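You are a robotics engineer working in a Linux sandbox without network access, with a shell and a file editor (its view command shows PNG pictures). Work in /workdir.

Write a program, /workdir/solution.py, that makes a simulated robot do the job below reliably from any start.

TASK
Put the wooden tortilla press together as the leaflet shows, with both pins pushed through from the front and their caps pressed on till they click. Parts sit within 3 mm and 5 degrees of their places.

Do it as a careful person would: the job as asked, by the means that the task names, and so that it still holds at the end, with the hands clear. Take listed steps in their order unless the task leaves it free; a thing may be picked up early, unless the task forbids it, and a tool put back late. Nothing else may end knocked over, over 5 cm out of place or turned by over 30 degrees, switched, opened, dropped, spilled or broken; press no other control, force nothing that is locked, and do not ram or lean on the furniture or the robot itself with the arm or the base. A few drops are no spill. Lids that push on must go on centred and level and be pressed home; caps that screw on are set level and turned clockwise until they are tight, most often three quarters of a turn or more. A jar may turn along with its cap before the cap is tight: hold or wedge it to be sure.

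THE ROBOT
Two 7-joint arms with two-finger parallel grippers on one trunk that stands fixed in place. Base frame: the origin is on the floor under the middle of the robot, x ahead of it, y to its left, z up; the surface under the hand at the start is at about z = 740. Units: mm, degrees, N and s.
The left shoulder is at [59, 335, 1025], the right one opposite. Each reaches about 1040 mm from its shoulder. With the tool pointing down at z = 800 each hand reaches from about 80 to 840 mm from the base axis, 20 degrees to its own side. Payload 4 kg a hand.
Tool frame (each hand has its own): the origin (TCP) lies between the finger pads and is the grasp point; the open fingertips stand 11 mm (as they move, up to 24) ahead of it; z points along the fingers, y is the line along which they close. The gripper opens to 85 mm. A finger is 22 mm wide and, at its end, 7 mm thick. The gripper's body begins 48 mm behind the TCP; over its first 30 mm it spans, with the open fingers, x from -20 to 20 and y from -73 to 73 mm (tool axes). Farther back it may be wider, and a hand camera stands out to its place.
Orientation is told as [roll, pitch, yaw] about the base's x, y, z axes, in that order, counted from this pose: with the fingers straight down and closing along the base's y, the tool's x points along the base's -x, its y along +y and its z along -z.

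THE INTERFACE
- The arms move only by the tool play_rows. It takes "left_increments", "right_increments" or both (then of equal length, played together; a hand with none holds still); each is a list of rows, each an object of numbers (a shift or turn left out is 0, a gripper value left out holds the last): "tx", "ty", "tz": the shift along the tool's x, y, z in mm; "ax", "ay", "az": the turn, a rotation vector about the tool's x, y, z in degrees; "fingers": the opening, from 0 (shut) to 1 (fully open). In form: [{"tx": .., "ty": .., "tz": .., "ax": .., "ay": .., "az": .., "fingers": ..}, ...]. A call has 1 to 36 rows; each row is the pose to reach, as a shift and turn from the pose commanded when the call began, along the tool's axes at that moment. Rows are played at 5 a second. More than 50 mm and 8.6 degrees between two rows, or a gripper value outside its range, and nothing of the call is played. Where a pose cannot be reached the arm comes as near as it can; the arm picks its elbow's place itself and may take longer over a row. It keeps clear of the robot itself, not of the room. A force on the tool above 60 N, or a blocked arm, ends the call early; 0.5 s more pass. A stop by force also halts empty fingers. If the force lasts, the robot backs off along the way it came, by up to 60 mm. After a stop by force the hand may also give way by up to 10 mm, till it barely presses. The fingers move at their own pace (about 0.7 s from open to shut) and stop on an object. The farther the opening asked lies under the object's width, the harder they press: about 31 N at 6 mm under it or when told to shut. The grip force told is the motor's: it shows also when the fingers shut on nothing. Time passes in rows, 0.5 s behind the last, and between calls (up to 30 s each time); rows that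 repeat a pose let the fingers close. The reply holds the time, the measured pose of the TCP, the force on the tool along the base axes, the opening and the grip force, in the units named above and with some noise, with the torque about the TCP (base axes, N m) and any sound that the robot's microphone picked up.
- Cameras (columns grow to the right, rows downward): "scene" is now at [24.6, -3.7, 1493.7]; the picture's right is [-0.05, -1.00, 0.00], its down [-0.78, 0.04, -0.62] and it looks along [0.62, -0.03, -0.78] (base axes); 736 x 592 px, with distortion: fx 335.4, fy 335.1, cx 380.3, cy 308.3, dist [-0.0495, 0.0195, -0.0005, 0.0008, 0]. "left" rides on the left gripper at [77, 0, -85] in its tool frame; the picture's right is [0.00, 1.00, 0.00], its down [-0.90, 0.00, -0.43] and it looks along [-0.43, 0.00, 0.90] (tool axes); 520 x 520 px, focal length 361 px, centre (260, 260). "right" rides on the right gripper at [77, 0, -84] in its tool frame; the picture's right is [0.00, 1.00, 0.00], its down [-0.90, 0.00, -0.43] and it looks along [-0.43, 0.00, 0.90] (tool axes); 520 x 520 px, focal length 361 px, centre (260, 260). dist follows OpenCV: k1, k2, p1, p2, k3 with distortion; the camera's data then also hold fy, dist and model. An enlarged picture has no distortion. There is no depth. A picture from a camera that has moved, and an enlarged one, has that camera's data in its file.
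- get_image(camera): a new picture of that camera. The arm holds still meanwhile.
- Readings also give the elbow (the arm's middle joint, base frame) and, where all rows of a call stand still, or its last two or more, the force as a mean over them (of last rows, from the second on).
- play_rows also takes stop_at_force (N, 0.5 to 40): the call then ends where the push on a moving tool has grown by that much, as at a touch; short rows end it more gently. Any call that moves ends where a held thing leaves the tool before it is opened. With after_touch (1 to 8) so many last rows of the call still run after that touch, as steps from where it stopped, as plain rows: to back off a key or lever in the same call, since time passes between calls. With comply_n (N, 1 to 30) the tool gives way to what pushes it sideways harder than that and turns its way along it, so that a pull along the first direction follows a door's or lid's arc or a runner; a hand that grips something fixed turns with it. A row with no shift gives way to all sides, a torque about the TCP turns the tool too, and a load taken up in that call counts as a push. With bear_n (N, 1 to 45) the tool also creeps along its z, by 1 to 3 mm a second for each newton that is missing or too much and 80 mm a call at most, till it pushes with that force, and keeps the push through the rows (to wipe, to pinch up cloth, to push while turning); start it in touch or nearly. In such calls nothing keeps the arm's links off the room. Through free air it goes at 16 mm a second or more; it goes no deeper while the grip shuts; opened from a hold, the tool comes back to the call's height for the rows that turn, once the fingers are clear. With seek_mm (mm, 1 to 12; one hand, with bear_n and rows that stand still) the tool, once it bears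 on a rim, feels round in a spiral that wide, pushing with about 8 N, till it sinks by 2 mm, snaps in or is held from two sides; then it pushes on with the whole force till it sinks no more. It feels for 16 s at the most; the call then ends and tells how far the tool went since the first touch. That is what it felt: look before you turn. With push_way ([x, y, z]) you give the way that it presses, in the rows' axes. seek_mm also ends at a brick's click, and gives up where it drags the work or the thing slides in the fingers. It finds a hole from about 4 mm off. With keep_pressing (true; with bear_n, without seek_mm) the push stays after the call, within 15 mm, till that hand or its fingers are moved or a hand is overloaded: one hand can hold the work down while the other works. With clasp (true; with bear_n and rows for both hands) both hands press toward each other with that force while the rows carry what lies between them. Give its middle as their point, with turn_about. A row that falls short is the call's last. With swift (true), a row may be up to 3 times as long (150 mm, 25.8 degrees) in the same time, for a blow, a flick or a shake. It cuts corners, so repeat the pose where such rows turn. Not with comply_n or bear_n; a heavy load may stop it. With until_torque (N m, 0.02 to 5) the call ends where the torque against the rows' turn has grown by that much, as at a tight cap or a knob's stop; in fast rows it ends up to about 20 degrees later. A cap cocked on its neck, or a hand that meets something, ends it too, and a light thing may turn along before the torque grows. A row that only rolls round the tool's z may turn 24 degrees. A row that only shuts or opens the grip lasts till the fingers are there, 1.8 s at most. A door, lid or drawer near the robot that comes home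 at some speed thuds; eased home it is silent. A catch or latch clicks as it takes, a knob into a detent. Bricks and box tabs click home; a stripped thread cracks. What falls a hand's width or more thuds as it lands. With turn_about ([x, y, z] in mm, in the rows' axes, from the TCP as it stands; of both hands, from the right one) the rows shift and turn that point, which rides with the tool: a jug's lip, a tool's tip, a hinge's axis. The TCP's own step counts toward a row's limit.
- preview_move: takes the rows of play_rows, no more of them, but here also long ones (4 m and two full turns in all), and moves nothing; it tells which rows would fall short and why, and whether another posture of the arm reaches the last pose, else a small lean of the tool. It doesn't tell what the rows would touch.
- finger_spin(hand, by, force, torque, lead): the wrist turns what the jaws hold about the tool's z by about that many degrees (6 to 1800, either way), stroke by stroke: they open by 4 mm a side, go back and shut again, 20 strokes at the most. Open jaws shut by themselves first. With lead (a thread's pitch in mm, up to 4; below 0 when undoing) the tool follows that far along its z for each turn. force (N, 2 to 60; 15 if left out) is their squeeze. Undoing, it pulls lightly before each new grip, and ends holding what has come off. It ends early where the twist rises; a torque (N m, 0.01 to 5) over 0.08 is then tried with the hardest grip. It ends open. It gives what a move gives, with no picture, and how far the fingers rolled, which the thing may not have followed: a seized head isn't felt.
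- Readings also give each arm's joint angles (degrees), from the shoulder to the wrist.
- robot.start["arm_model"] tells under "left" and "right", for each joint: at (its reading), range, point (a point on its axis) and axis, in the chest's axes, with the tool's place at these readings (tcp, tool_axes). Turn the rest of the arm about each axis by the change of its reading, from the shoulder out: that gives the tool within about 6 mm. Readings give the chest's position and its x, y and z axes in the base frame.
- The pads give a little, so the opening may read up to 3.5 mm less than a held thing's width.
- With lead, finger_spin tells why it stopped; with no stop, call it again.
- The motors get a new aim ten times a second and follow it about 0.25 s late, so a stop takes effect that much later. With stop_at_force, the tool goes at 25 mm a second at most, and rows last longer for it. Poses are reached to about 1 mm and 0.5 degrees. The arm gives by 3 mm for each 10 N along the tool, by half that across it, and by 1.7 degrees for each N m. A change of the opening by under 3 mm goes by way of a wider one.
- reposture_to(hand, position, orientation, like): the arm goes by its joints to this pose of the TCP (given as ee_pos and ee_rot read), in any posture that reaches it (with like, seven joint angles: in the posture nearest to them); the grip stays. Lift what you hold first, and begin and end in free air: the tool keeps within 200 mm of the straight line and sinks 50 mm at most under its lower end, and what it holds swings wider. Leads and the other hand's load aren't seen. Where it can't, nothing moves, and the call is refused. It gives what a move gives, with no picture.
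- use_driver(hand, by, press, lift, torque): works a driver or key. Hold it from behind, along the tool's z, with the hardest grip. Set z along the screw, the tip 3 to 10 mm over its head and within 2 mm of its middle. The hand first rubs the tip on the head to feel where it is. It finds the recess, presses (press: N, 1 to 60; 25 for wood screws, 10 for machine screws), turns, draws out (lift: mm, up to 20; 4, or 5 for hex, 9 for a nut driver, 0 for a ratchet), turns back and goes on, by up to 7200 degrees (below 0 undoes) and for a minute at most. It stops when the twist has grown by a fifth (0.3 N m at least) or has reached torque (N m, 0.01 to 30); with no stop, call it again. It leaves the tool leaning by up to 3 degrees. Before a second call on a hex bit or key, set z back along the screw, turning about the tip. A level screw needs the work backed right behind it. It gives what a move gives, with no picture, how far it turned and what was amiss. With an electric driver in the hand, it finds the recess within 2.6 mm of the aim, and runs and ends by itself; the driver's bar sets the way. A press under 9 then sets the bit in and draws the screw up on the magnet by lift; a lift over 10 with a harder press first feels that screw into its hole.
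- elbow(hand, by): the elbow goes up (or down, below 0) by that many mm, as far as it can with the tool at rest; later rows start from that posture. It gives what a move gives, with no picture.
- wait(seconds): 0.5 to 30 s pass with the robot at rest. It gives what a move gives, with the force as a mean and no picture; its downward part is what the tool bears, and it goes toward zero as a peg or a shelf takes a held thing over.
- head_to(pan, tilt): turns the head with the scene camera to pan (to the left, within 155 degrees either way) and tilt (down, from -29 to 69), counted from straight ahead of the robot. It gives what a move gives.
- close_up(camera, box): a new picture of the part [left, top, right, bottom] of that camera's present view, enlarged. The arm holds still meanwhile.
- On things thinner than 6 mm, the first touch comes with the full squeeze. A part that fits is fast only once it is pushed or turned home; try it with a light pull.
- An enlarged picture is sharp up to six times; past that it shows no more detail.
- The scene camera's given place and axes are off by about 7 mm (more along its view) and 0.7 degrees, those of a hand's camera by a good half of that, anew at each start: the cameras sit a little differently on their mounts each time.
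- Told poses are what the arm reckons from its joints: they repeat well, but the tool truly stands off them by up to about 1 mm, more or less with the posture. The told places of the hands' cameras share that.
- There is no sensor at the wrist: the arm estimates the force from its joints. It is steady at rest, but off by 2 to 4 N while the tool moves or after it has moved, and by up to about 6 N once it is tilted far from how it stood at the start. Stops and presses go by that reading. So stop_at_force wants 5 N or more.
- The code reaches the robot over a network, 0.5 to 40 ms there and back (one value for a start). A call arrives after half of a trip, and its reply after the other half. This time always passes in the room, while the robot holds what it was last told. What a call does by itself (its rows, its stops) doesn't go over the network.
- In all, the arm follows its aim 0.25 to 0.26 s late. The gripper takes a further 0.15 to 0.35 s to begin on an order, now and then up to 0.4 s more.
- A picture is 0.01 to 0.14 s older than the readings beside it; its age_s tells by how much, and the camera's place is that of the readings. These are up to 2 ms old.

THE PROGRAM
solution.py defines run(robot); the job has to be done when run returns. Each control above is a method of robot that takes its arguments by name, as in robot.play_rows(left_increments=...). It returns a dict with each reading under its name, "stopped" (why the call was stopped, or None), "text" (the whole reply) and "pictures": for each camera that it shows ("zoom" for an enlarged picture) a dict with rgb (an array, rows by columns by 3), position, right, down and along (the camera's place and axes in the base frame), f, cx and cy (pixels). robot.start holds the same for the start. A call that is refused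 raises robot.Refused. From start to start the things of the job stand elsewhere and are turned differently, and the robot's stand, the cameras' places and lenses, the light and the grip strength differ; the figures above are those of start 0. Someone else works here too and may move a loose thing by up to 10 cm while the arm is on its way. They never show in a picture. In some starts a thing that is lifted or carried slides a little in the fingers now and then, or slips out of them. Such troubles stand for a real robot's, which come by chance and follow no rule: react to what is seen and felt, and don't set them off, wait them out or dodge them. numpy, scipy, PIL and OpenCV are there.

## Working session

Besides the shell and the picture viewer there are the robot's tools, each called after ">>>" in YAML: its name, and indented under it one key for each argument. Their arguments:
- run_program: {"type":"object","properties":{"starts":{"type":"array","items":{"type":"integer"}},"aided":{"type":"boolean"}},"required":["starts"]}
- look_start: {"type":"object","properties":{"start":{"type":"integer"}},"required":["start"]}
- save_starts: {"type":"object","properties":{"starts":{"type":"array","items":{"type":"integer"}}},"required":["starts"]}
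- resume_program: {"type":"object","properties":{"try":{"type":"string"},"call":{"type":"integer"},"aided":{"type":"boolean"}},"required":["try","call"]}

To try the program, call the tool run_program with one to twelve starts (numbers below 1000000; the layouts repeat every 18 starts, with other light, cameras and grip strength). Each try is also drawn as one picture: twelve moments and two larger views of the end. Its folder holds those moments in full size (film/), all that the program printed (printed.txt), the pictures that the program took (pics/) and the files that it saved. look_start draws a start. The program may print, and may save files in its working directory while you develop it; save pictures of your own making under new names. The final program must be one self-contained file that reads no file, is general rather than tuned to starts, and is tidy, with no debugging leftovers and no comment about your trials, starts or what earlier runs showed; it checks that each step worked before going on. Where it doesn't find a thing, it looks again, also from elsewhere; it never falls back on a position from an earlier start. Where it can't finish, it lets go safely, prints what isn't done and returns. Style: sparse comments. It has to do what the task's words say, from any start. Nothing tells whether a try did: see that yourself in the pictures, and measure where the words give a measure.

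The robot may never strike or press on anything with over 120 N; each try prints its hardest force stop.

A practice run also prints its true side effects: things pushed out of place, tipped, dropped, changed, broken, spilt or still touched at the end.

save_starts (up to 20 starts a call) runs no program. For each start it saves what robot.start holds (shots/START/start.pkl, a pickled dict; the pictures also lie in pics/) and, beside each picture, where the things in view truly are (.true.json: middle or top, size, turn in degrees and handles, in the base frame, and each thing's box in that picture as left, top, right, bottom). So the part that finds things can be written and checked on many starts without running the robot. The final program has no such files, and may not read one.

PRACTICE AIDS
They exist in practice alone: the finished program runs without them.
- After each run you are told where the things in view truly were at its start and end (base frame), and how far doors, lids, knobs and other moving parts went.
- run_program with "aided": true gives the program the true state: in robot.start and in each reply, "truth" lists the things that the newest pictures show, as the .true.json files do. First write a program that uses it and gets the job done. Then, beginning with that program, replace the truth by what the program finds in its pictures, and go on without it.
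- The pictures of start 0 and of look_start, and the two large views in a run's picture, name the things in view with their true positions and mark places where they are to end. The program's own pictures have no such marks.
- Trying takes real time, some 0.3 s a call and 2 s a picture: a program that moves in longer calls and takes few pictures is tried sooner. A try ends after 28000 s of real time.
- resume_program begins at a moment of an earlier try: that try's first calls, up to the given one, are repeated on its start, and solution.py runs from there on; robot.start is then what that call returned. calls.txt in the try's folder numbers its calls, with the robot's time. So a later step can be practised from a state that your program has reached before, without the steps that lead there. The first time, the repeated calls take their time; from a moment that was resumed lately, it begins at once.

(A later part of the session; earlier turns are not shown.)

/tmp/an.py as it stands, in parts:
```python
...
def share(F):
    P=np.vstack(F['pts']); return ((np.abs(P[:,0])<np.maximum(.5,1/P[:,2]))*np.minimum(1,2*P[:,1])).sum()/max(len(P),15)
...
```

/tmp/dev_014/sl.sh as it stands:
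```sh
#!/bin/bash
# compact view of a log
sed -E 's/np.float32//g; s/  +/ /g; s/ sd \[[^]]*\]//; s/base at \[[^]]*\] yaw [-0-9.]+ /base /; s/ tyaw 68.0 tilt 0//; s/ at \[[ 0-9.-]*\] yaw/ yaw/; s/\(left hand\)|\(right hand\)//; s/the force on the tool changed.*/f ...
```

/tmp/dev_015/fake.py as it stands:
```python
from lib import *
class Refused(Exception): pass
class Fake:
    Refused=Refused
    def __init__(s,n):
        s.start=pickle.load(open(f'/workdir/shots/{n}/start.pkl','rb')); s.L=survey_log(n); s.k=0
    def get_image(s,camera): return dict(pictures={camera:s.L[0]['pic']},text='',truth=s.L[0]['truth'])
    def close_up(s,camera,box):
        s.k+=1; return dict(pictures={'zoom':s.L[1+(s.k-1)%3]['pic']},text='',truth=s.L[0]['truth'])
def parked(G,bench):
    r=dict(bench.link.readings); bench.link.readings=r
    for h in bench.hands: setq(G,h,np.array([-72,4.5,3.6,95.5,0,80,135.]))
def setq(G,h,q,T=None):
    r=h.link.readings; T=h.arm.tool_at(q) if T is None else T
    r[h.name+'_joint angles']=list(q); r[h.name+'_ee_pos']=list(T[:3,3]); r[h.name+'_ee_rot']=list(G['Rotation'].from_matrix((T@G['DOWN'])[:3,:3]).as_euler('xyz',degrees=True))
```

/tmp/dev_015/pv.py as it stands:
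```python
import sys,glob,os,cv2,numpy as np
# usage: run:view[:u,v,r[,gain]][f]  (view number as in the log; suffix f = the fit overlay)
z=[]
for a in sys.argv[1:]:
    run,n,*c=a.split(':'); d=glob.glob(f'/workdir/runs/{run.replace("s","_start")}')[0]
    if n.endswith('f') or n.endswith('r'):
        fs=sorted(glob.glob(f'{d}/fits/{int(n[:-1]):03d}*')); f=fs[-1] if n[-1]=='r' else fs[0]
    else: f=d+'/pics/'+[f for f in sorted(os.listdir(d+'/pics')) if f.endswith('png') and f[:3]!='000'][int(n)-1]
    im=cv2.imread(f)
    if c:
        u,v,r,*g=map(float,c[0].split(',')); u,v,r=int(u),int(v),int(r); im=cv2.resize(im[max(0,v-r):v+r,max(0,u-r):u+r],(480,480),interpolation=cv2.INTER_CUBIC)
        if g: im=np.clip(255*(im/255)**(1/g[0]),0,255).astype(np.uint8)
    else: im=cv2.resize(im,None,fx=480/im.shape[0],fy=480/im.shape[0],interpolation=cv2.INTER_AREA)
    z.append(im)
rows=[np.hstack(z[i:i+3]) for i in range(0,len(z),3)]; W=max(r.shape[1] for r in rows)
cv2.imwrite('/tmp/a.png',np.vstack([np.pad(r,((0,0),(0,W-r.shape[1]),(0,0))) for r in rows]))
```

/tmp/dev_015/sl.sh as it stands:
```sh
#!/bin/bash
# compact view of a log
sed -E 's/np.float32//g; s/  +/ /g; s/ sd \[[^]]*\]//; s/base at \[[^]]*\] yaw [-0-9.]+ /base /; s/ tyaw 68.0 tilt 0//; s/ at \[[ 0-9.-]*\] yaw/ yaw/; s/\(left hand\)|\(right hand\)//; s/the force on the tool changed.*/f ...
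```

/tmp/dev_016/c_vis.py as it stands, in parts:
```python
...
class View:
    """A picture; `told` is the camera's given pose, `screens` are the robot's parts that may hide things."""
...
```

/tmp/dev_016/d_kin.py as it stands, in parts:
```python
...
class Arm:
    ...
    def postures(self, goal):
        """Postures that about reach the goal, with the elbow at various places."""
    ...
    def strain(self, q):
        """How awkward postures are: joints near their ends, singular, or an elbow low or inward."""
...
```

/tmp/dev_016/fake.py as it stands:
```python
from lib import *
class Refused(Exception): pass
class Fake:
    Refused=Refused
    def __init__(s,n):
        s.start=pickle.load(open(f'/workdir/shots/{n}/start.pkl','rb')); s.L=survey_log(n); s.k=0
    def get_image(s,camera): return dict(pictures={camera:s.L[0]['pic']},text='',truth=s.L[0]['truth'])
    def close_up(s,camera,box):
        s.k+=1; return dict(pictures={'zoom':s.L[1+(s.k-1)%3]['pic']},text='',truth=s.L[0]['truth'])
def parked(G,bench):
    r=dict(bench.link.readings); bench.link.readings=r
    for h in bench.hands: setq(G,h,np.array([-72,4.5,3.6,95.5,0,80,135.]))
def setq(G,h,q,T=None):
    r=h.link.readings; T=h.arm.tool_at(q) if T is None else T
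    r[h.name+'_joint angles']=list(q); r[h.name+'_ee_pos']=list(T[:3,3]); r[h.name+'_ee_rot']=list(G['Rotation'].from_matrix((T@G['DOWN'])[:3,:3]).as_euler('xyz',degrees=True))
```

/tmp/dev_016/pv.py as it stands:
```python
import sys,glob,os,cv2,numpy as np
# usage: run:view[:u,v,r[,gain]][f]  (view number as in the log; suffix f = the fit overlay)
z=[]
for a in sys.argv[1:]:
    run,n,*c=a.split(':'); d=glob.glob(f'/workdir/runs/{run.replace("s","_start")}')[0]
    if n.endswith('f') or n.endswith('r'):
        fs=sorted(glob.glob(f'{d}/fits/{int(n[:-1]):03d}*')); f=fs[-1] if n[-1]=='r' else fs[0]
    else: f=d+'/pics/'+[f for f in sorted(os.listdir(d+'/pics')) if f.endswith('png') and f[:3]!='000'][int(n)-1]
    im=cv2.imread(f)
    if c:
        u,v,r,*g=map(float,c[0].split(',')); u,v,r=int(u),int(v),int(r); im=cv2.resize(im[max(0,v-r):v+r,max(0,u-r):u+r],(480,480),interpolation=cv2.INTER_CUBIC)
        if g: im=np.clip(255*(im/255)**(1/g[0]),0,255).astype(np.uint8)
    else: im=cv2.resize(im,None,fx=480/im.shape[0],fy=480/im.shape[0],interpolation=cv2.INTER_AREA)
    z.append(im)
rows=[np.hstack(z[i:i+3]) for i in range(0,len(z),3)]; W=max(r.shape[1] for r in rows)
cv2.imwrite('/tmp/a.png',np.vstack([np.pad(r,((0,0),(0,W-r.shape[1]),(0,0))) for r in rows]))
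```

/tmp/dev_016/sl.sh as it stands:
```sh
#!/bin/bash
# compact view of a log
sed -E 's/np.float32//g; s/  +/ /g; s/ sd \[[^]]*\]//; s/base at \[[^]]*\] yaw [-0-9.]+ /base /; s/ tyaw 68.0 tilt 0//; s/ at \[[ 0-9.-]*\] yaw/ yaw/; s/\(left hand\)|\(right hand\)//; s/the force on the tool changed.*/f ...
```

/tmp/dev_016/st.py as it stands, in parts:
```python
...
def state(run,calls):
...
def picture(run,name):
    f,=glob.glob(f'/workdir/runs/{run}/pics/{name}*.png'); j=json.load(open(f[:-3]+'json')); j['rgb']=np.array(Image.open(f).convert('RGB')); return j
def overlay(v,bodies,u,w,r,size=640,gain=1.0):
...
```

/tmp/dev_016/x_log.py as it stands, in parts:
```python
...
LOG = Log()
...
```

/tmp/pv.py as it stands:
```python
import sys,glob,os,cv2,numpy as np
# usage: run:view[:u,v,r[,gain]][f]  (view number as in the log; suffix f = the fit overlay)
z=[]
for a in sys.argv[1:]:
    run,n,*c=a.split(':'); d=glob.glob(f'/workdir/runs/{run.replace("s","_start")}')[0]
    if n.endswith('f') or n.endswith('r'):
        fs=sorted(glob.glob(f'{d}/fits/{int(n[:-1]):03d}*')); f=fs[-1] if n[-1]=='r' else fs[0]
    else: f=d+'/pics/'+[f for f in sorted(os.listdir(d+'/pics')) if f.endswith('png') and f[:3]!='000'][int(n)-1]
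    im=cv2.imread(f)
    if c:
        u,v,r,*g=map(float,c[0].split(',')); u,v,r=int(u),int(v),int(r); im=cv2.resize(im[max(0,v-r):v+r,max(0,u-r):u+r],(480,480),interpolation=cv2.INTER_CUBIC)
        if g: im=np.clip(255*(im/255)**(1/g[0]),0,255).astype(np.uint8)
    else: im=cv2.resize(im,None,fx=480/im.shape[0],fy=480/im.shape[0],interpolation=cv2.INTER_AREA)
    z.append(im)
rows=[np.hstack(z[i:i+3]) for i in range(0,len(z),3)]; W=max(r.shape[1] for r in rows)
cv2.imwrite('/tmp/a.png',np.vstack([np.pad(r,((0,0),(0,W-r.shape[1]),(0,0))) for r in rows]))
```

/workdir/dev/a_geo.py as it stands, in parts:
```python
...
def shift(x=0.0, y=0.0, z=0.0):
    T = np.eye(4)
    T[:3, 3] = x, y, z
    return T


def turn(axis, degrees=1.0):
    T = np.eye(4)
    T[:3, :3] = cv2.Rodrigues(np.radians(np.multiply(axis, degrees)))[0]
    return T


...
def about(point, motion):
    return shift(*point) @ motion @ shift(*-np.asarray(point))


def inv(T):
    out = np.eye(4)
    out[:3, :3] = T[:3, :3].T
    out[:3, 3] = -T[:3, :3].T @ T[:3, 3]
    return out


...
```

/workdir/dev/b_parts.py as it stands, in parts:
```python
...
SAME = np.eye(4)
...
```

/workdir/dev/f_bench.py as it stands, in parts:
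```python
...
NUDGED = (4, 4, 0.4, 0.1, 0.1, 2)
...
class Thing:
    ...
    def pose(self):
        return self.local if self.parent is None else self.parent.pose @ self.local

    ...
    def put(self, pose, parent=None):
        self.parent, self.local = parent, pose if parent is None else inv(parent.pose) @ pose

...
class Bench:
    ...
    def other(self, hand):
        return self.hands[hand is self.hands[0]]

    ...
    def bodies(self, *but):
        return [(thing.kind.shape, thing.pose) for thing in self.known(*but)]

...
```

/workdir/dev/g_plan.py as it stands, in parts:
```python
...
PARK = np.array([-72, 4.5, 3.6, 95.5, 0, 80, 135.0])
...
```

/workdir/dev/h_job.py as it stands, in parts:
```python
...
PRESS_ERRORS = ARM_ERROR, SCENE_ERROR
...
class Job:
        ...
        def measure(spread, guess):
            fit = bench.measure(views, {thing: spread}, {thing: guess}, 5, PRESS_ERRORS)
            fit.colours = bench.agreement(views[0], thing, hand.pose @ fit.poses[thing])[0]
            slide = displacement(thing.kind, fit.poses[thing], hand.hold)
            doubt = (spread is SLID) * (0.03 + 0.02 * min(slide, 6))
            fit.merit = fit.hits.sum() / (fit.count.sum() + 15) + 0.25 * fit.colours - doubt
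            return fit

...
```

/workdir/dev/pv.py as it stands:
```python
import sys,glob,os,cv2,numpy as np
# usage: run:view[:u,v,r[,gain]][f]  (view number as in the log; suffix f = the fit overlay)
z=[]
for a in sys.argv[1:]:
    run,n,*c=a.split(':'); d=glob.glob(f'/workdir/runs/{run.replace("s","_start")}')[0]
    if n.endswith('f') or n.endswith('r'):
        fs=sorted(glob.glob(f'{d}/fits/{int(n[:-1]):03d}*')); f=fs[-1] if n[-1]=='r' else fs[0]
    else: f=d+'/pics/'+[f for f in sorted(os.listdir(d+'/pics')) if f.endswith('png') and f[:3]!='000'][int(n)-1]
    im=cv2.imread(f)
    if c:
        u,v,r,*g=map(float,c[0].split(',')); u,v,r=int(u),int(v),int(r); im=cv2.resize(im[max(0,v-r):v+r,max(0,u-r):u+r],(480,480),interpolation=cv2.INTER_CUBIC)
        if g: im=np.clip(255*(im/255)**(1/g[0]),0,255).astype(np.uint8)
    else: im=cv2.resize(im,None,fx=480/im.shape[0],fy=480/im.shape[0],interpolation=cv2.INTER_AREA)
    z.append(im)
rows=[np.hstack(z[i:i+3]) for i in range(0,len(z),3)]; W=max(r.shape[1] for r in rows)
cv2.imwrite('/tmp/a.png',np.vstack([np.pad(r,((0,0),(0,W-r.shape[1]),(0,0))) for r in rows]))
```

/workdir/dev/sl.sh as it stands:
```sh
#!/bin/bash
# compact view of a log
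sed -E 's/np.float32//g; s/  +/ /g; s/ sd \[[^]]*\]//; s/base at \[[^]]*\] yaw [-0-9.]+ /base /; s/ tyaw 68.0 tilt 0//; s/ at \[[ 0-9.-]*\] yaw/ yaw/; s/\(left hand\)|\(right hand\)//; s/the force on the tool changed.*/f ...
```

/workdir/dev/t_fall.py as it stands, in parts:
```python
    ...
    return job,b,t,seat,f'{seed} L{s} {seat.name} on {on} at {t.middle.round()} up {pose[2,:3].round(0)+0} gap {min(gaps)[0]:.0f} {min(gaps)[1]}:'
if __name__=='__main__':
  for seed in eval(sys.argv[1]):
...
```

```bash
cd /workdir/dev; ./sl.sh ../runs/017_start223/log.txt | grep -n "ADVANCE hinge pin" | head -3; ./sl.sh ../runs/017_start223/log.txt | awk '/ADVANCE lid/{f=1} f' | head -75 | cut -c1-230
```

```text
120:[155 t300] === ADVANCE hinge pin real 547 cpu 42
152:[197 t376] === ADVANCE hinge pin real 717 cpu 63
157:[201 t392] === ADVANCE hinge pin real 742 cpu 73
[129 t241] === ADVANCE lid real 457 cpu 34
[129 t241] PLAN lid right 0.17 tilts 9.97 9.96 grip [121.75 0 37.9 ] [ 0.98 0 -0.17] 
[133 t253] fit ['right51'] q 0.96 [0.96] lid yaw 97.3 dx [-1.4 0.1 0.1 0 0 -0.1] sh 0.96/250 ERR [ 0.3 -0.3 0.4] tyaw 97.0 tilt 0
[142 t281] sight [ 0.5 -0.1 0 ] shares base:0.97/283 post:0.72/34 post:0.92/66 block:0.87/60 block:0.83/60
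[142 t281] fit ['right52', 'scene53'] q 0.93 [0.88 0.94] base dx [-0.6 0.4 0 0 0 0 ] sh 0.98/282 ERR [-0.6 0.7 0 ] tyaw -90.0 tilt 0
 lid yaw -89.5 dx [ 0.8 0.1 -0.2 -0.1 0.3 0 ] sh 0.92/761 ERR [-1. 0.2 0.2] tyaw -90.0 tilt 0
[143 t286] go [-7. 0 33.] at [-6.57 -0.4 33.2 ] F [-0.2 0.3 -2.4] False
[145 t286] sight [ 0.5 -0.4 0 ] shares base:0.97/279 post:0.97/80 post:0.91/95 block:0.00/0 block:0.75/60
[145 t286] fit ['right54', 'scene55'] q 0.92 [0.89 0.92] base dx [-0.4 0.8 0 0 0 0 ] sh 0.97/281 ERR [-0.5 1.2 0 ] tyaw -90.0 tilt 0
 lid yaw -89.4 dx [ 0.2 0.1 0.2 -0.1 0.4 0 ] sh 0.90/698 ERR [0. 1.3 0.2] tyaw -90.0 tilt 0
[146 t288] go [-7. 0 33.] at [-7. -0.27 33.32] F [-0.1 0.2 -2.4] False
[147 t292] go [-7. 0 2.5] at [-6.86 -0.08 2.21] F [ 0.11 1.5 -2.5 ] False
[149 t292] sight [ 0.5 -0.7 0 ] shares base:0.97/291 post:0.98/53 post:0.95/105 block:0.96/26 block:0.79/61
[149 t292] fit ['right56', 'scene57'] q 0.93 [0.93 0.93] base dx [-0.5 0.6 0 0 0. 0 ] sh 0.96/291 ERR [-0.5 1.1 0 ] tyaw -90.0 tilt 0
 lid yaw -89.4 dx [ 0.4 0.1 0 0 0.3 0 ] sh 0.93/647 ERR [-0.6 1.2 -0.2] tyaw -90.0 tilt 0
[150 t294] go [ 0 0. -1.] at [0.13 0.24 0.25] F [ 0.12 1.9 -0.5 ] False
[155 t300] sight [-0.1 -0.5 0 ] shares base:0.92/308 lid:0.95/712 post:0.97/117 post:0.96/118 block:0.93/38 block:0.92/77
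[155 t300] fit ['right58', 'scene59'] q 0.95 [0.96 0.94] base dx [ 0.1 0 0. 0 0 0 ] sh 0.92/310 ERR [-0.4 0.6 0 ] tyaw -90.0 tilt 0
 lid yaw -89.3 dx [ 0.1 -0.1 0 -0.2 0 0. ] sh 0.95/712 ERR [-0.1 0.7 0.7] tyaw -89.0 tilt 0
[155 t300] VERIFY lid [0.18 0.09 0.29] 0.25 0.95 712.0
[155 t300] === ADVANCE hinge pin real 547 cpu 42
[155 t300] PLAN hinge pin right 3.49 tilts 0.03 0.01 grip [-14. 0 18.06] [1. 0 0.] 
[158 t314] fit rejected ['right61'] q 0.69 [0.69] pin yaw -17.9 dx [-0.5 0 0 0 0 0 ] sh 0.69/85 ERR [-0.1 0.2 -0.2] tyaw -108.0 tilt 90
[158 t314] seek pin [0.46] 2 0.86
[158 t314] fit ['right61'] q 0.86 [0.86] pin yaw -18.2 dx [-1.8 0.6 -2.5 -1.6 -2.7 -0.3] sh 0.86/84 ERR [-1.3 0.8 -2.6] tyaw -108.0 tilt 90
[167 t330] sight [ 0.3 -0.7 0 ] shares base:0.86/174 lid:0.94/360 post:0.99/88 post:0.97/97 block:0.00/0 block:0.00/0
[167 t330] fit ['right62', 'scene63'] q 0.93 [0.93 0.93] base dx [ 0 0 0 0 0. -0.] sh 0.86/174 ERR [-0.1 -0.1 -0.1] tyaw -90.0 tilt 0
 pin yaw 0.7 dx [ 0 0. 0 0 0. -0.1] sh 0.92/108 ERR [-3.2 0.2 -0.5] tyaw -90.0 tilt 94
[168 t334] go [ 0 -102. 0.] at [ 0.3 -102.26 0.1 ] F [ 0.71 1.39 -0.3 ] False
[170 t334] sight [-0.1 0.5 0 ] shares base:0.90/179 lid:0.90/374 post:0.97/88 post:0.98/97 block:0.00/0 block:0.00/0
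[170 t334] fit ['right64', 'scene65'] q 0.91 [0.86 0.93] base dx [ 0 0. 0 0 0. 0.] sh 0.89/179 ERR [-0.3 0.4 -0.1] tyaw -90.0 tilt 0
 pin yaw 0.6 dx [0 0 0 0 0 -0.] sh 0.90/108 ERR [-3.4 0 -0.7] tyaw -90.0 tilt 93
[171 t336] go [ 0 -102. 0.] at [ 0.59 -102.06 0.31] F [ 0.71 1.19 -0.3 ] False
[172 t339] go [ 0 -84. 0.] at [ 0.07 -83.93 0.24] F [0.11 0.7 0.2 ] False
[174 t339] sight [ 0.2 -1. 0 ] shares base:0.79/196 lid:0.94/401 post:0.98/88 post:0.98/97 block:0.00/0 block:0.00/0
[174 t339] fit ['right66', 'scene67'] q 0.91 [0.84 0.93] base dx [ 0 0.1 0 0 0. 0 ] sh 0.78/196 ERR [0 -0.5 -0.1] tyaw -90.0 tilt 0
 pin yaw 0.5 dx [ 0 0.1 0 0 0 0.1] sh 0.91/108 ERR [-3.2 -0.4 -1.5] tyaw -90.0 tilt 92
[175 t342] go [ 0 -64. 0.] at [ 0.28 -64. 0.38] F [-0.38 2.1 -0.4 ] False
[177 t342] sight [-0.1 0.3 0 ] shares base:0.87/210 lid:0.93/436 post:0.97/88 post:0.97/97 block:0.00/0 block:0.71/35
[177 t342] fit ['right68', 'scene69'] q 0.91 [0.88 0.93] base dx [0. 0 0. 0 0. 0.] sh 0.89/209 ERR [-0.1 -0.2 -0.1] tyaw -90.0 tilt 0
 pin yaw 0.7 dx [-0.1 0 -0.1 0 0 0. ] sh 0.85/94 ERR [-3.2 0 -1.5] tyaw -90.0 tilt 93
[178 t347] go [ 0 -22. 0.] at [ -0.16 -23.41 -0.9 ] F [-0.73 -3.29 0.9 ] False
[180 t347] sight [ 5.2 0.2 -1.6] shares base:0.63/249 lid:0.86/533 post:0.95/88 post:0.99/97 block:0.00/0 block:0.78/63
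[180 t347] slid? [-0.11 0.02 -0.07 0 0.01 0.01] 0.79 0.79 0.71 0.87378776
[180 t347] fit ['right70', 'scene71'] q 0.81 [0.78 0.82] base dx [ 0.2 0 0.1 0 0 0 ] sh 0.59/248 ERR [0.3 0.1 0.1] tyaw -91.0 tilt 0
 pin yaw 0.6 dx [-0.1 0 -0.1 0 0 0. ] sh 0.71/61 ERR [-2.7 0 -2.8] tyaw -90.0 tilt 92
[181 t352] go [ 1.99 -41.07 -1.23] at [ 1.39 -40.42 -1.29] F [-1.14 2.18 0.9 ] False
[182 t355] go [ 0 -22. 2.] at [ -0.43 -21.51 1.56] F [ 0.94 -1.98 -0.5 ] False
[185 t355] seek base [] 0 None
[185 t355] fit rejected ['right72', 'scene73'] q 0.67 [0.7 0.65] base dx [ 3.7 -0.3 0.2 0 0. -1.4] sh 0.26/254 ERR [0 -1.2 0.3] tyaw -92.0 tilt 0
[185 t355] TROUBLE the base is not where it was
[189 t368] ! play_rows stopped in row 9 : force
[197 t376] === ADVANCE hinge pin real 717 cpu 63
[197 t376] PLAN hinge pin right 1.88 tilts 18.54 14.98 grip [-21.17 0 17.45] [-0.97 0 -0.26] 
[201 t392] seek pin [0.38, 0.21] 124 0.66
[201 t392] fit ['right80'] q 0.66 [0.66] pin yaw 90.5 dx [-3.9 -3.1 1.7 0 0.9 5.5] sh 0.66/98 ERR [ -2.8 5.1 -20.1] tyaw 0.0 tilt 79
[201 t392] things changed
[201 t392] === ADVANCE hinge pin real 742 cpu 73
[201 t392] PLAN hinge pin right 1.65 tilts 16.34 14.98 grip [-21.17 0 17.45] [-0.97 0 -0.26] 
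[204 t402] seek pin [0.35, 0.27] 136 0.63
[204 t402] fit ['right82'] q 0.63 [0.63] pin yaw 90.3 dx [-2.2 4.3 1.5 -1.3 -0.2 -2.2] sh 0.63/104 ERR [ -2.1 1. -18.2] tyaw 0.0 tilt 79
[210 t425] ! reposture_to None ['heard: thud']
[214 t427] seek base [0.18, 0.15] 2 None
[214 t427] fit rejected ['right83', 'scene84'] q 0.11 [0.15 0.1 ] base dx [ 0.6 1.1 0 0 0 0.8] sh 0.06/208 ERR [-8.1 21.2 0.1] tyaw -63.0 tilt 0
[214 t427] TROUBLE the base is not where it was
[220 t444] ! play_rows stopped in row 8 : force
[228 t454] fit ['scene87', 'scene88', 'scene89'] q 0.70 [0. 0.64 0.72] pin rest yaw -17.2 dx [-0.3 -1.9 -0.2 0 0. 0.7] sh 0.70/256
[228 t454] review: missing lever -0.9995944 1.0
[228 t454] seek lever [] 0 None
[228 t454] === ADVANCE hinge pin real 853 cpu 87
[229 t454] seek lever [0.13, 0.11, 0.11, 0.11, 0.1, 0.1] 12 None
[232 t454] seek lever [0.17, 0.16, 0.15, 0.15, 0.14, 0.14, 0.14, 0.14, 0.14, 0.14, 0.13, 0.13, 0.25] 26 None
[236 t476] seek lever [0.26, 0.25, 0.24, 0.24, 0.24, 0.23, 0.23, 0.19, 0.18, 0.18, 0.17, 0.16] 156 None
[239 t492] seek lever [0.43, 0.4, 0.4, 0.38, 0.38, 0.38, 0.37, 0.35, 0.35, 0.34, 0.33, 0.31] 168 0.77
[239 t492] fit ['right95'] q 0.77 [0.77] lever yaw 103.7 dx [-0.7 1.3 0.8 -0.7 4.3 -2.8] sh 0.77/50
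```

View /workdir/runs/017_start223/film.png

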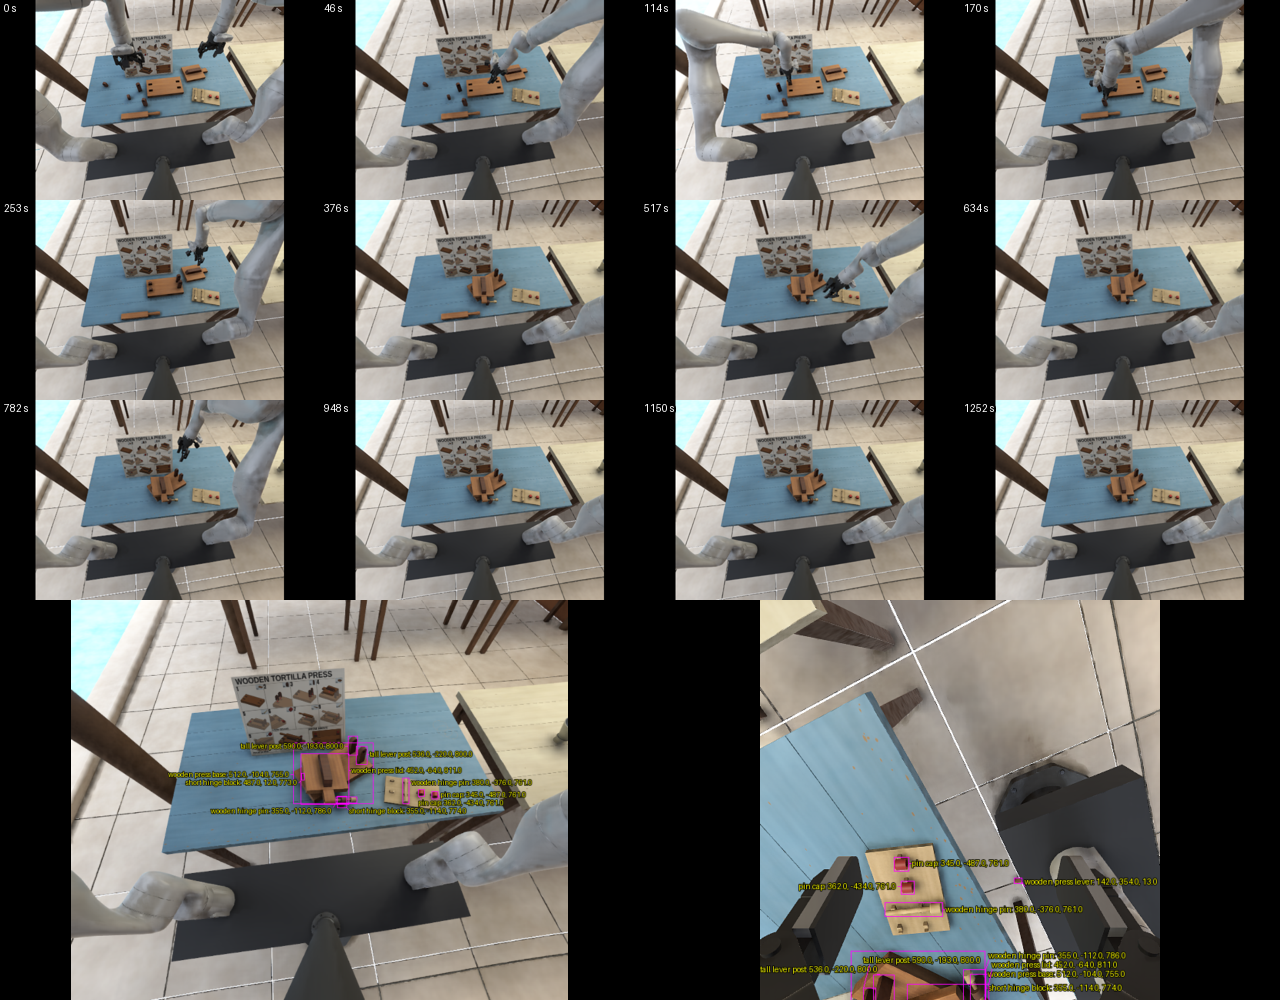

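```bash
cd /workdir/dev; python3 pv.py 017s223:61r 017s223:61f 017s223:64f 017s223:70f 017s223:72 017s223:73; grep -h "^      pin at" ../runs/01[567]_*/log.txt | sed 's/.*ERR//' | python3 -c "
import sys,re,numpy as np
A=np.array([[float(x) for x in re.findall(r'-?[\d.]+',l)] for l in sys.stdin]); print(len(A))
print('z err pct',np.percentile(A[:,2],[1,5,25,50,75,95,99])); print('xy',np.percentile(np.hypot(A[:,0],A[:,1]),[50,75,95,99])); print(np.unique(A[:,4],return_counts=True))"; grep -c "fit rejected" ../runs/017_*/log.txt; grep -h "fit  *\['[a-z]*[0-9]*'\] q .* pin at" ../runs/01[567]_*/log.txt | sed 's/.* q //' | cut -c1-4 | sort | uniq -c | tr '\n' ' '
```

```text
416
z err pct [-2.    -1.025 -0.4   -0.1    0.3    1.1    9.955]
xy [0.85440037 1.24392653 1.91375759 2.68958839]
(array([ 88.,  89.,  90.,  91.,  92.,  93.,  94., 104., 105.]), array([  5,  57, 329,   8,   4,   2,   4,   6,   1]))
../runs/017_start216/log.txt:0
../runs/017_start217/log.txt:1
../runs/017_start218/log.txt:0
../runs/017_start220/log.txt:0
../runs/017_start222/log.txt:1
../runs/017_start223/log.txt:3
../runs/017_start224/log.txt:0
../runs/017_start225/log.txt:9
../runs/017_start227/log.txt:0
../runs/017_start229/log.txt:0
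../runs/017_start231/log.txt:0
../runs/017_start233/log.txt:0
      1 0.54       2 0.57       1 0.58       1 0.60       3 0.61       2 0.62       1 0.63       1 0.64       1 0.66       1 0.72       1 0.78       1 0.80       1 0.81       2 0.82       1 0.83       4 0.84       1 0.85       3 0.86       2 0.87       6 0.89       2 0.90       4 0.91       6 0.92       9 0.93       8 0.94       1 0.95       7 0.96       6 0.97       3 0.98       3 0.99       2 1.00 
```

View /tmp/a.png

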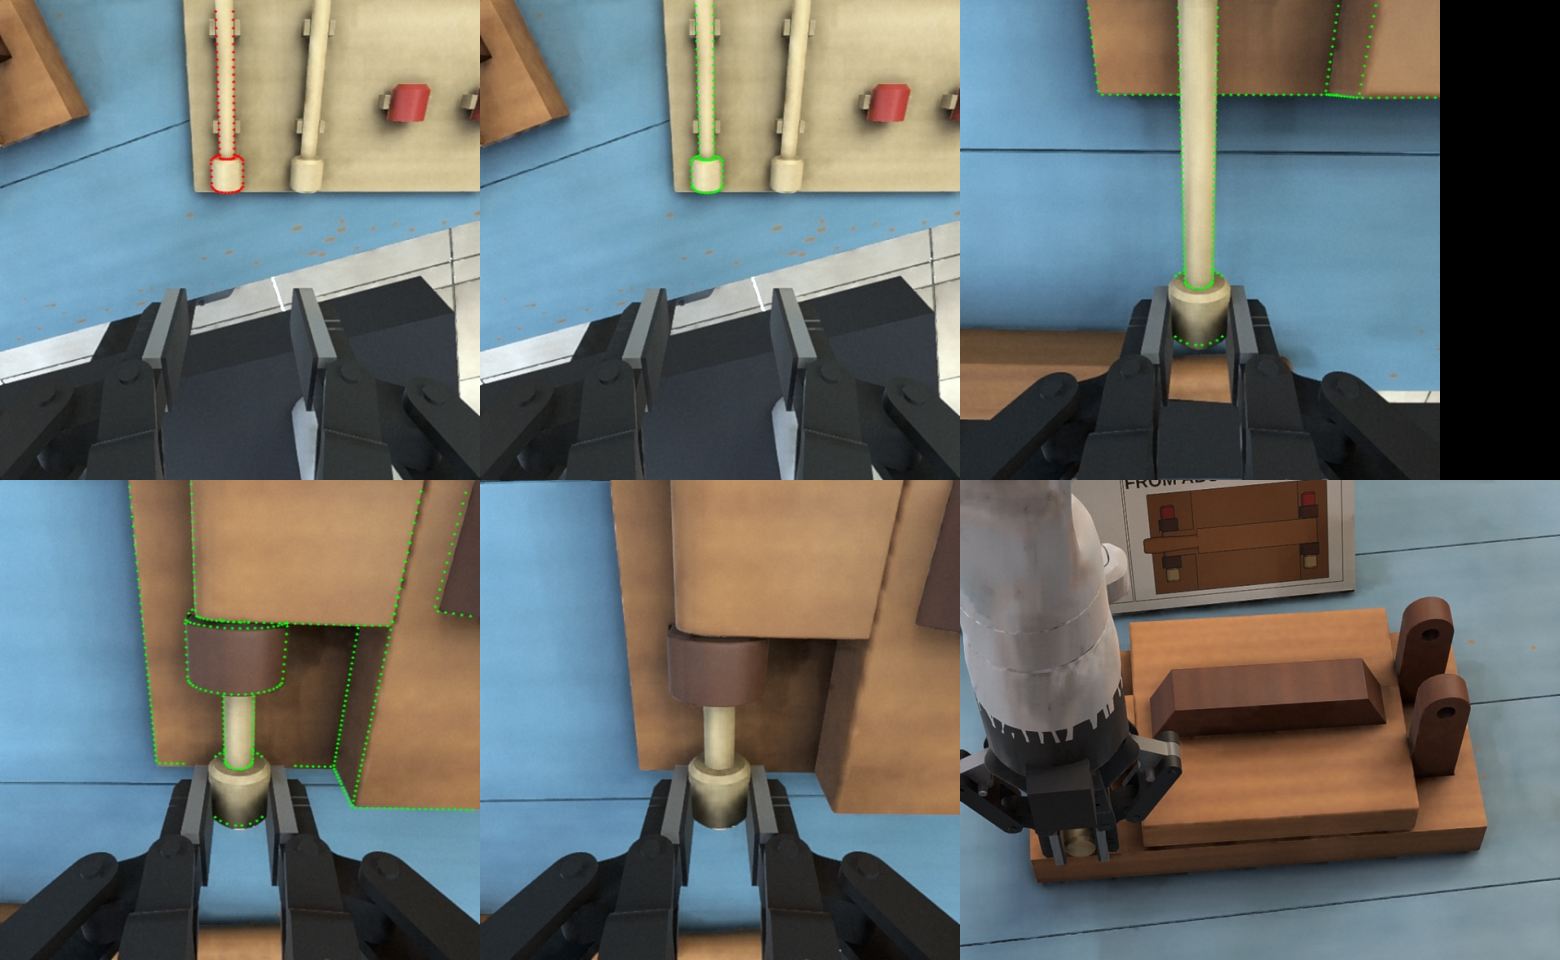

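```bash
cd /workdir/dev; ./sl.sh ../runs/017_start225/log.txt | awk '/VERIFY hinge pin/{f=1} f' | head -40 | cut -c1-230; grep -h "TROUBLE\|rejected\|things changed\|REFUSED\|feel\|DRAW\|DRAG" ../runs/017_start2{16,17,18,20,22,24,27,29,31,33}/log.txt | cut -c1-170
```

```text
[229 t453] VERIFY hinge pin [ 0.12 -0.56 0.27] 0.28 0.95 73.0
[229 t453] === ADVANCE hinge cap real 815 cpu 79
[233 t463] fit ['right81'] q 1.00 [1.] cap yaw 0.3 dx [ 0 -0.5 0 0. 0 0.3] sh 1.00/86 ERR [-1. 0.7 0.2] tyaw -90.0 tilt 90
[240 t478] === ADVANCE hinge cap real 841 cpu 80
[240 t478] DRAW [-75. 15. 0.] ('right', np.float64(0.5745214695449382))
[245 t513] sight [-0.8 0.4 0 ] shares base:0.91/305 lid:0.86/698 post:0.93/103 post:0.98/127 block:0.89/38 block:0.69/44 pin:0.71/75
[255 t528] seek base [0.15] 1 None
[255 t528] fit rejected ['right85', 'scene86'] q 0.58 [0.63 0.55] base dx [ 0.3 -0.2 0 0 0. 0 ] sh 0.26/309 ERR [-8. 2.3 -0.3] tyaw -98.0 tilt 0
[255 t528] TROUBLE the base is not where it was
[261 t536] === ADVANCE hinge cap real 957 cpu 113
[261 t536] PLAN hinge cap right 4.14 tilts 14.9 21.01 grip [10.68 0 19.86] [0.97 0 0.26] 
[264 t550] fit ['right93'] q 1.00 [1.] cap yaw 0.1 dx [-0.5 -1.2 -0.1 0 0. -0.2] sh 1.00/90 ERR [-0.9 -0.1 1.4] tyaw -90.0 tilt 90
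[273 t562] seek base [0.15] 1 None
[273 t562] fit rejected ['right94', 'scene95'] q 0.54 [0.42 0.56] base dx [0.2 0.1 0 0. 0 0. ] sh 0.24/368 ERR [-8.1 2.7 -0.3] tyaw -98.0 tilt 0
[273 t562] TROUBLE the base is not where it was
[286 t582] === ADVANCE hinge cap real 1039 cpu 124
[286 t582] PLAN hinge cap left 4.32 tilts 14.9 21.01 grip [10.68 0 19.86] [0.97 0 0.26] 
[290 t596] seek cap [0.81, 0.8, 0.78, 0.77, 0.72, 0.7, 0.67, 0.65, 0.64, 0.63, 0.61, 0.61, 0.45] 26 1.0
[290 t596] fit ['left102'] q 1.00 [1.] cap yaw 0.2 dx [-0.4 -0.3 0 0. 0 0.2] sh 1.00/90 ERR [-1.2 0 0. ] tyaw -90.0 tilt 90
[299 t610] seek base [0.15] 1 None
[299 t610] fit rejected ['left103', 'scene104'] q 0.54 [0.43 0.57] base dx [-0.5 0.2 0.1 0 0. 0 ] sh 0.22/372 ERR [-8.7 2.8 -0.2] tyaw -98.0 tilt 0
[299 t610] TROUBLE the base is not where it was
[312 t628] === ADVANCE hinge cap real 1130 cpu 136
[312 t628] PLAN hinge cap left 5.9 tilts 15.1 21.01 grip [10.68 0 19.86] [0.97 0 0.26] 
[316 t643] seek cap [0.83, 0.82, 0.8, 0.79, 0.76, 0.71, 0.68, 0.65, 0.63, 0.63, 0.63, 0.61, 0.5] 26 1.0
[316 t643] fit ['left111'] q 1.00 [1.] cap yaw -0.2 dx [ 0.1 0.1 0.1 0 0 -0.2] sh 1.00/90 ERR [-0.8 0.1 0.1] tyaw -90.0 tilt 90
[325 t657] seek base [0.14] 1 None
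[325 t657] fit rejected ['left112', 'scene113'] q 0.54 [0.45 0.57] base dx [-0.2 0.1 0 0. 0 0. ] sh 0.22/372 ERR [-8.4 2.6 -0.3] tyaw -98.0 tilt 0
[325 t657] TROUBLE the base is not where it was
[330 t667] ! play_rows stopped in row 10 : force
[338 t675] === ADVANCE hinge cap real 1230 cpu 149
[338 t675] PLAN hinge cap left 6.92 tilts 14.9 21.01 grip [10.68 0 19.86] [-0.97 0 -0.26] 
[342 t695] seek cap [0.79, 0.78, 0.76, 0.75, 0.75, 0.72, 0.7, 0.68, 0.68, 0.67, 0.66, 0.65, 0.5] 26 1.0
[342 t695] fit ['left120'] q 1.00 [1.] cap yaw 0.3 dx [-0.5 0.1 0 0. 0 0.3] sh 1.00/126 ERR [-1.3 -0.1 0 ] tyaw -90.0 tilt 90
[351 t709] seek base [0.15] 1 None
[351 t709] fit rejected ['left121', 'scene122'] q 0.56 [0.51 0.57] base dx [ 0.5 -0.1 0 0 0. 0 ] sh 0.26/331 ERR [-7.8 2.5 -0.3] tyaw -98.0 tilt 0
[351 t709] TROUBLE the base is not where it was
[364 t727] === ADVANCE hinge cap real 1330 cpu 161
[364 t727] PLAN hinge cap left 7.4 tilts 14.9 21.01 grip [10.68 0 19.86] [0.97 0 0.26] 
[368 t748] seek cap [0.82, 0.79, 0.79, 0.79, 0.75, 0.71, 0.67, 0.65, 0.63, 0.63, 0.63, 0.61, 0.5] 26 1.0
[98 t209]    feel time: 209.0 | left_ee_pos: [146.8, 662.3, 1080.4] | left_ee_rot: [-0.3, -0.1, 178.4] | left_ft_force: [-0.7, 3.9, 0.3] | left_mean force: [-0.09, 2.89, 
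[235 t480] fit rejected ['left85'] q 0.71 [0.71] lever at [441.9 393.1 752.9] yaw 94.1 dx [ 1.5  2.3  0.  -0.  -0.  -0. ] sd [0.3 0.5 0.9 0.2 0.2 0.2] sh 0.71/146 ERR [-0
[106 t222] fit rejected ['left43'] q 0.16 [0.16] lever post at [762.9 417.4 791.6] yaw -1.7 dx [-3.2  1.9  0.  -0.  -0.  -0.7] sd [1.5 1.  1.  0.2 0.2 4.4] sh 0.16/26 ERR
[106 t222] things changed
[112 t216] TROUBLE the lever post slipped out of the fingers
[113 t217] TROUBLE in recovery the left arm was stopped: stopped (left hand): the held thing left the tool; the commanded pose is now the measured one
[50 t140]    feel time: 140.3 | left_ee_pos: [686.0, 187.7, 796.2] | left_ee_rot: [0.2, -0.5, -77.2] | left_ft_force: [0.5, -3.3, 8.0] | left_mean force: [-0.46, -0.71, 7
[74 t193]    feel time: 193.2 | left_ee_pos: [627.5, 175.6, 796.3] | left_ee_rot: [0.2, -0.6, -76.2] | left_ft_force: [-0.4, -0.3, 7.5] | left_mean force: [0.04, -0.59, 7
[71 t145]    feel time: 144.6 | left_ee_pos: [367.9, 47.9, 803.6] | left_ee_rot: [-0.2, -11.6, -31.6] | left_ft_force: [-1.8, -1.0, 3.2] | left_mean force: [-2.81, 1.05, 
[90 t178] TROUBLE the lever post slipped out of the fingers
[105 t206] TROUBLE the lever post slipped out of the fingers
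[274 t514] TROUBLE the lever slipped out of the fingers
[275 t515] TROUBLE in recovery the right hand did not get there: stopped in row 1 (right hand): the held thing left the tool; the commanded pose is now the measured one
```

```bash
cd /workdir/dev; python3 pv.py 017s225:84 017s225:85r 017s225:86r 017s225:85 017s225:86 017s222:43r; sed -n '/\[245 t/,/\[255 t/p' ../runs/017_start225/log.txt | cut -c1-200 | head; sed -n 244,258p ../runs/017_start225/calls.txt | cut -c1-200
```

```text
[245 t513]    sight [-0.8  0.4 -0. ] shares base:0.91/305 lid:0.86/698 post:0.93/103 post:0.98/127 block:0.89/38 block:0.69/44 pin:0.71/75
[255 t528] seek base [0.15] 1 None
244 513.1 s get_image
245 513.1 s close_up
246 514.4 s play_rows
247 518.1 s play_rows
248 519.8 s play_rows
249 523.8 s play_rows
250 525.5 s play_rows
251 527.0 s play_rows
252 528.5 s play_rows
253 528.5 s get_image
254 528.6 s close_up
255 529.0 s get_image
256 533.0 s reposture_to
257 535.6 s reposture_to
258 535.6 s get_image
```

View /tmp/a.png

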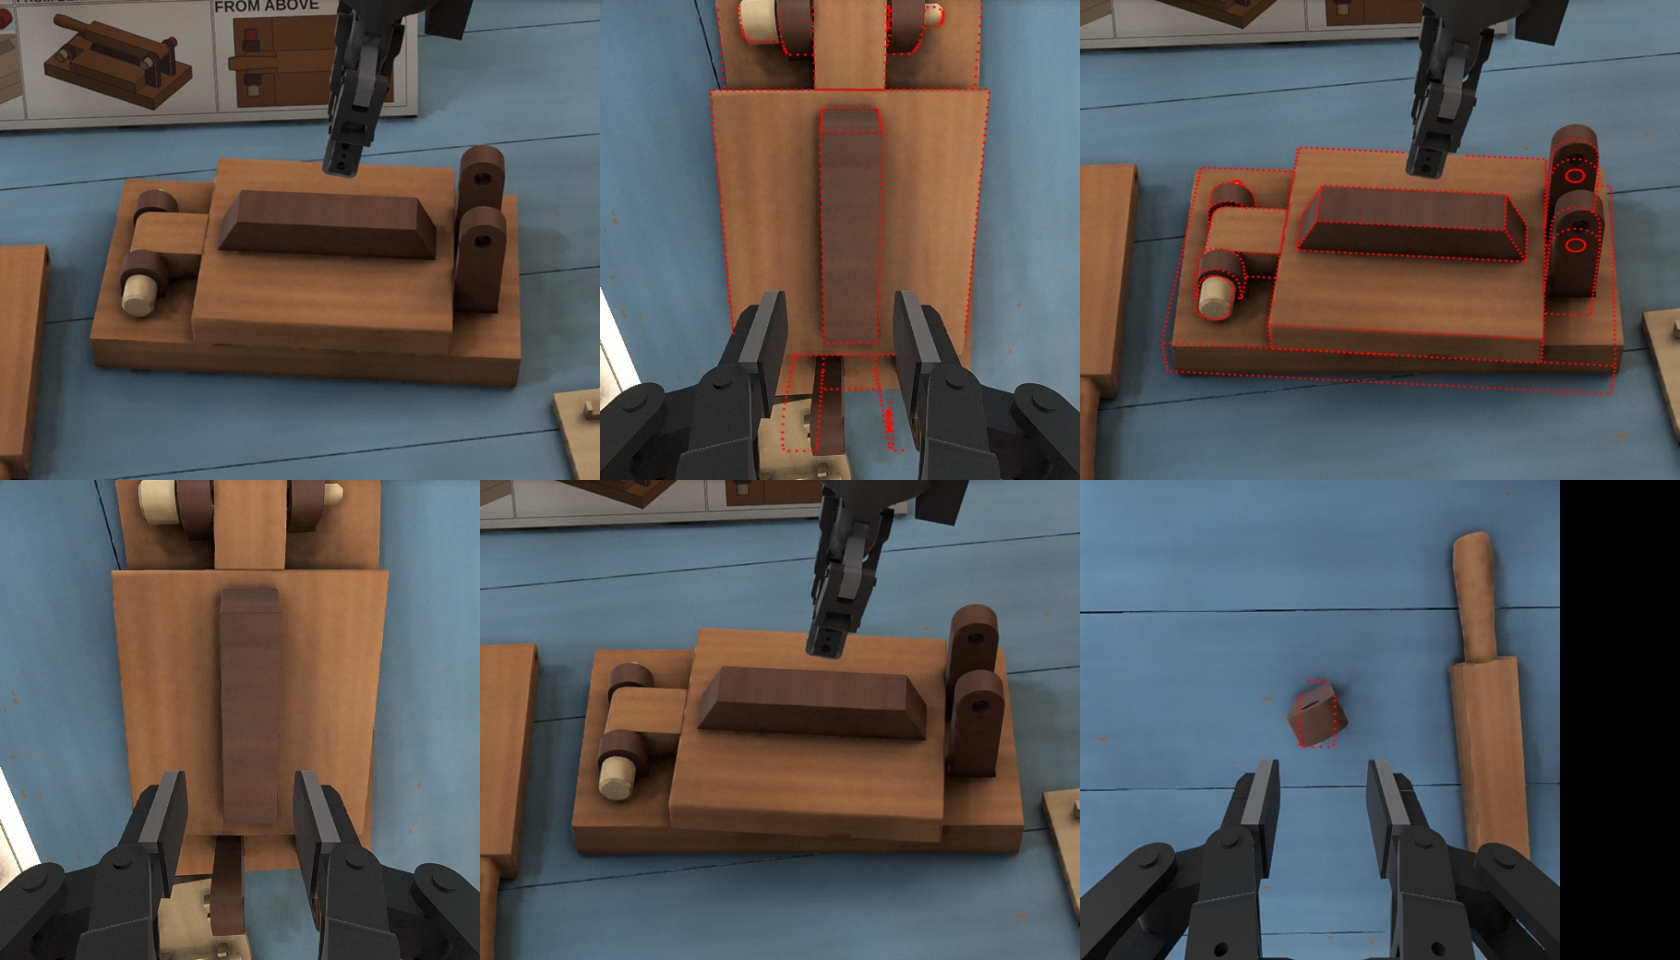

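```bash
cd /workdir/dev; export PYTHONPATH=$PYTHONPATH:.:/tmp; cp -r /workdir/dev /tmp/dev_017; cat > /tmp/t5.py <<'EOF'
from st import *
LOG.note=lambda *a:print(*a)
def pics(run,ns):
    L=[f[:3] for f in sorted(os.listdir(f'/workdir/runs/{run}/pics')) if f.endswith('png') and f[:3]!='000']
    return [L[n-1] for n in ns]
def mkviews(run,ns,b,h,width):
    vs=[View(picture(run,n),c) for n,c in zip(pics(run,ns),(h.camera,b.scene))]
    b.link.readings=dict(b.link.readings)
    tool=vs[0].told@inv(h.camera.seat); P=h.arm.postures(tool); q=P[h.arm.strain(P).argmin()] if len(P) else h.joints
    setq(G,h,q,tool); h.link.readings[h.name+'_width']=width; setq(G,b.other(h),PARK)
    for v in vs: v.screens=[x for hh in b.hands for x in hh.bodies()[:1 if hh is v.camera.hand else None]]
    return vs
if __name__=='__main__':
  for run,c,ns,w,pre in (('017_start225',261,(85,86),40,SAME),('017_start225',261,(94,95),22,SAME),('017_start225',261,(103,104),22,SAME),('017_start223',155,(72,73),22,shift(5.5,0,0)@turn(Z,-1.6)),('017_start223',155,(72,73),22,SAME)):
    job,b=state(run,c); h=b.hands[ns[0]<100]; vs=mkviews(run,ns,b,h,w); lid=b.things[1]
    b.base.put(about(b.base.pose[:3,3],pre)@b.base.pose)
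    for sp,reach in (((0.3,1,0.3,0.1,0.1,0.7),5),((1,8,1,0.5,0.5,4),15),((1,8,1,0.5,0.5,4),25)):
        t0=time.time(); f=b.measure(vs,{b.base:NUDGED,lid:sp},reach=reach,jitters=PRESS_ERRORS)
        print(run,ns,reach,round(f.quality,2),f.share.round(2),f.x[:12],round(time.time()-t0,1))
EOF
python3 /tmp/t5.py 2>&1 | cut -c1-250
```

```text
017_start225 (85, 86) 5 0.59 [0.24 0.9  0.14 0.12 0.67 0.48 0.53] [ 0.5  -0.28 -0.03  0.    0.01  0.29 -0.01 -0.13 -0.03 -0.01  0.   -0.32] 0.3
017_start225 (85, 86) 15 0.84 [0.93 0.9  0.31 0.92 0.78 0.63 0.42] [ 7.52 -2.61 -0.02 -0.02  0.02  3.86 -1.3  -6.56 -0.03 -0.03  0.06 -3.91] 0.5
017_start225 (85, 86) 25 0.84 [0.93 0.9  0.32 0.92 0.78 0.63 0.42] [ 7.52 -2.61 -0.02 -0.02  0.02  3.86 -1.3  -6.56 -0.04 -0.03  0.06 -3.91] 0.5
017_start225 (94, 95) 5 0.55 [0.26 0.9  0.16 0.14 0.56 0.42 0.38] [ 0.31 -0.06  0.02  0.02  0.01  0.47 -0.05 -0.03 -0.02 -0.01  0.01 -0.42] 0.3
017_start225 (94, 95) 15 0.8 [0.92 0.9  0.31 0.98 0.57 0.57 0.23] [ 7.61 -2.09  0.01 -0.02  0.03  3.8  -1.24 -6.71  0.21 -0.05  0.1  -3.83] 0.4
017_start225 (94, 95) 25 0.8 [0.93 0.9  0.31 0.98 0.56 0.57 0.23] [ 7.61 -2.09  0.01 -0.02  0.03  3.8  -1.24 -6.71  0.21 -0.05  0.1  -3.83] 0.5
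017_start225 (103, 104) 5 0.53 [0.22 0.85 0.2  0.1  0.53 0.42 0.43] [-0.36 -0.01  0.05  0.    0.02  0.36 -0.03 -0.03  0.01 -0.02  0.   -0.36] 0.3
017_start225 (103, 104) 15 0.78 [0.91 0.84 0.32 0.99 0.62 0.53 0.24] [ 7.04 -1.99  0.02 -0.02  0.02  3.85 -1.18 -6.75  0.27 -0.11 -0.01 -3.94] 0.4
017_start225 (103, 104) 25 0.79 [0.91 0.84 0.32 0.99 0.64 0.55 0.23] [ 7.04 -1.97  0.02 -0.02  0.02  3.85 -1.18 -6.74  0.27 -0.11 -0.01 -3.94] 0.5
017_start223 (72, 73) 5 0.79 [0.77 0.75 0.95 0.96 0.   0.67] [ 3.48 -0.37  0.24  0.03  0.   -1.26  0.24  0.91  0.24 -0.02  0.01  0.18] 0.3
017_start223 (72, 73) 15 0.9 [0.93 0.89 0.95 0.96 0.   0.68] [ 3.43  0.3   0.08  0.03 -0.01 -1.2   0.82  1.13  0.78 -0.05  0.51 -0.04] 0.4
017_start223 (72, 73) 25 0.9 [0.93 0.89 0.95 0.96 0.   0.68] [ 3.43  0.3   0.08  0.03 -0.01 -1.2   0.82  1.13  0.78 -0.05  0.51 -0.04] 0.4
017_start223 (72, 73) 5 0.19 [0.17 0.14 0.7  0.14 0.01 0.06] [ 0.22 -0.25  0.04 -0.    0.    1.3  -0.01  0.05  0.01  0.   -0.    0.07] 0.3
017_start223 (72, 73) 15 0.89 [0.93 0.89 0.96 0.96 0.   0.64] [ 8.82  0.31  0.06  0.03 -0.01 -2.8   0.84  1.17  0.77 -0.05  0.51 -0.06] 0.4
017_start223 (72, 73) 25 0.9 [0.93 0.89 0.96 0.96 0.   0.64] [ 8.84  0.31  0.06  0.03 -0.01 -2.8   0.83  1.16  0.77 -0.05  0.52 -0.05] 0.4
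```

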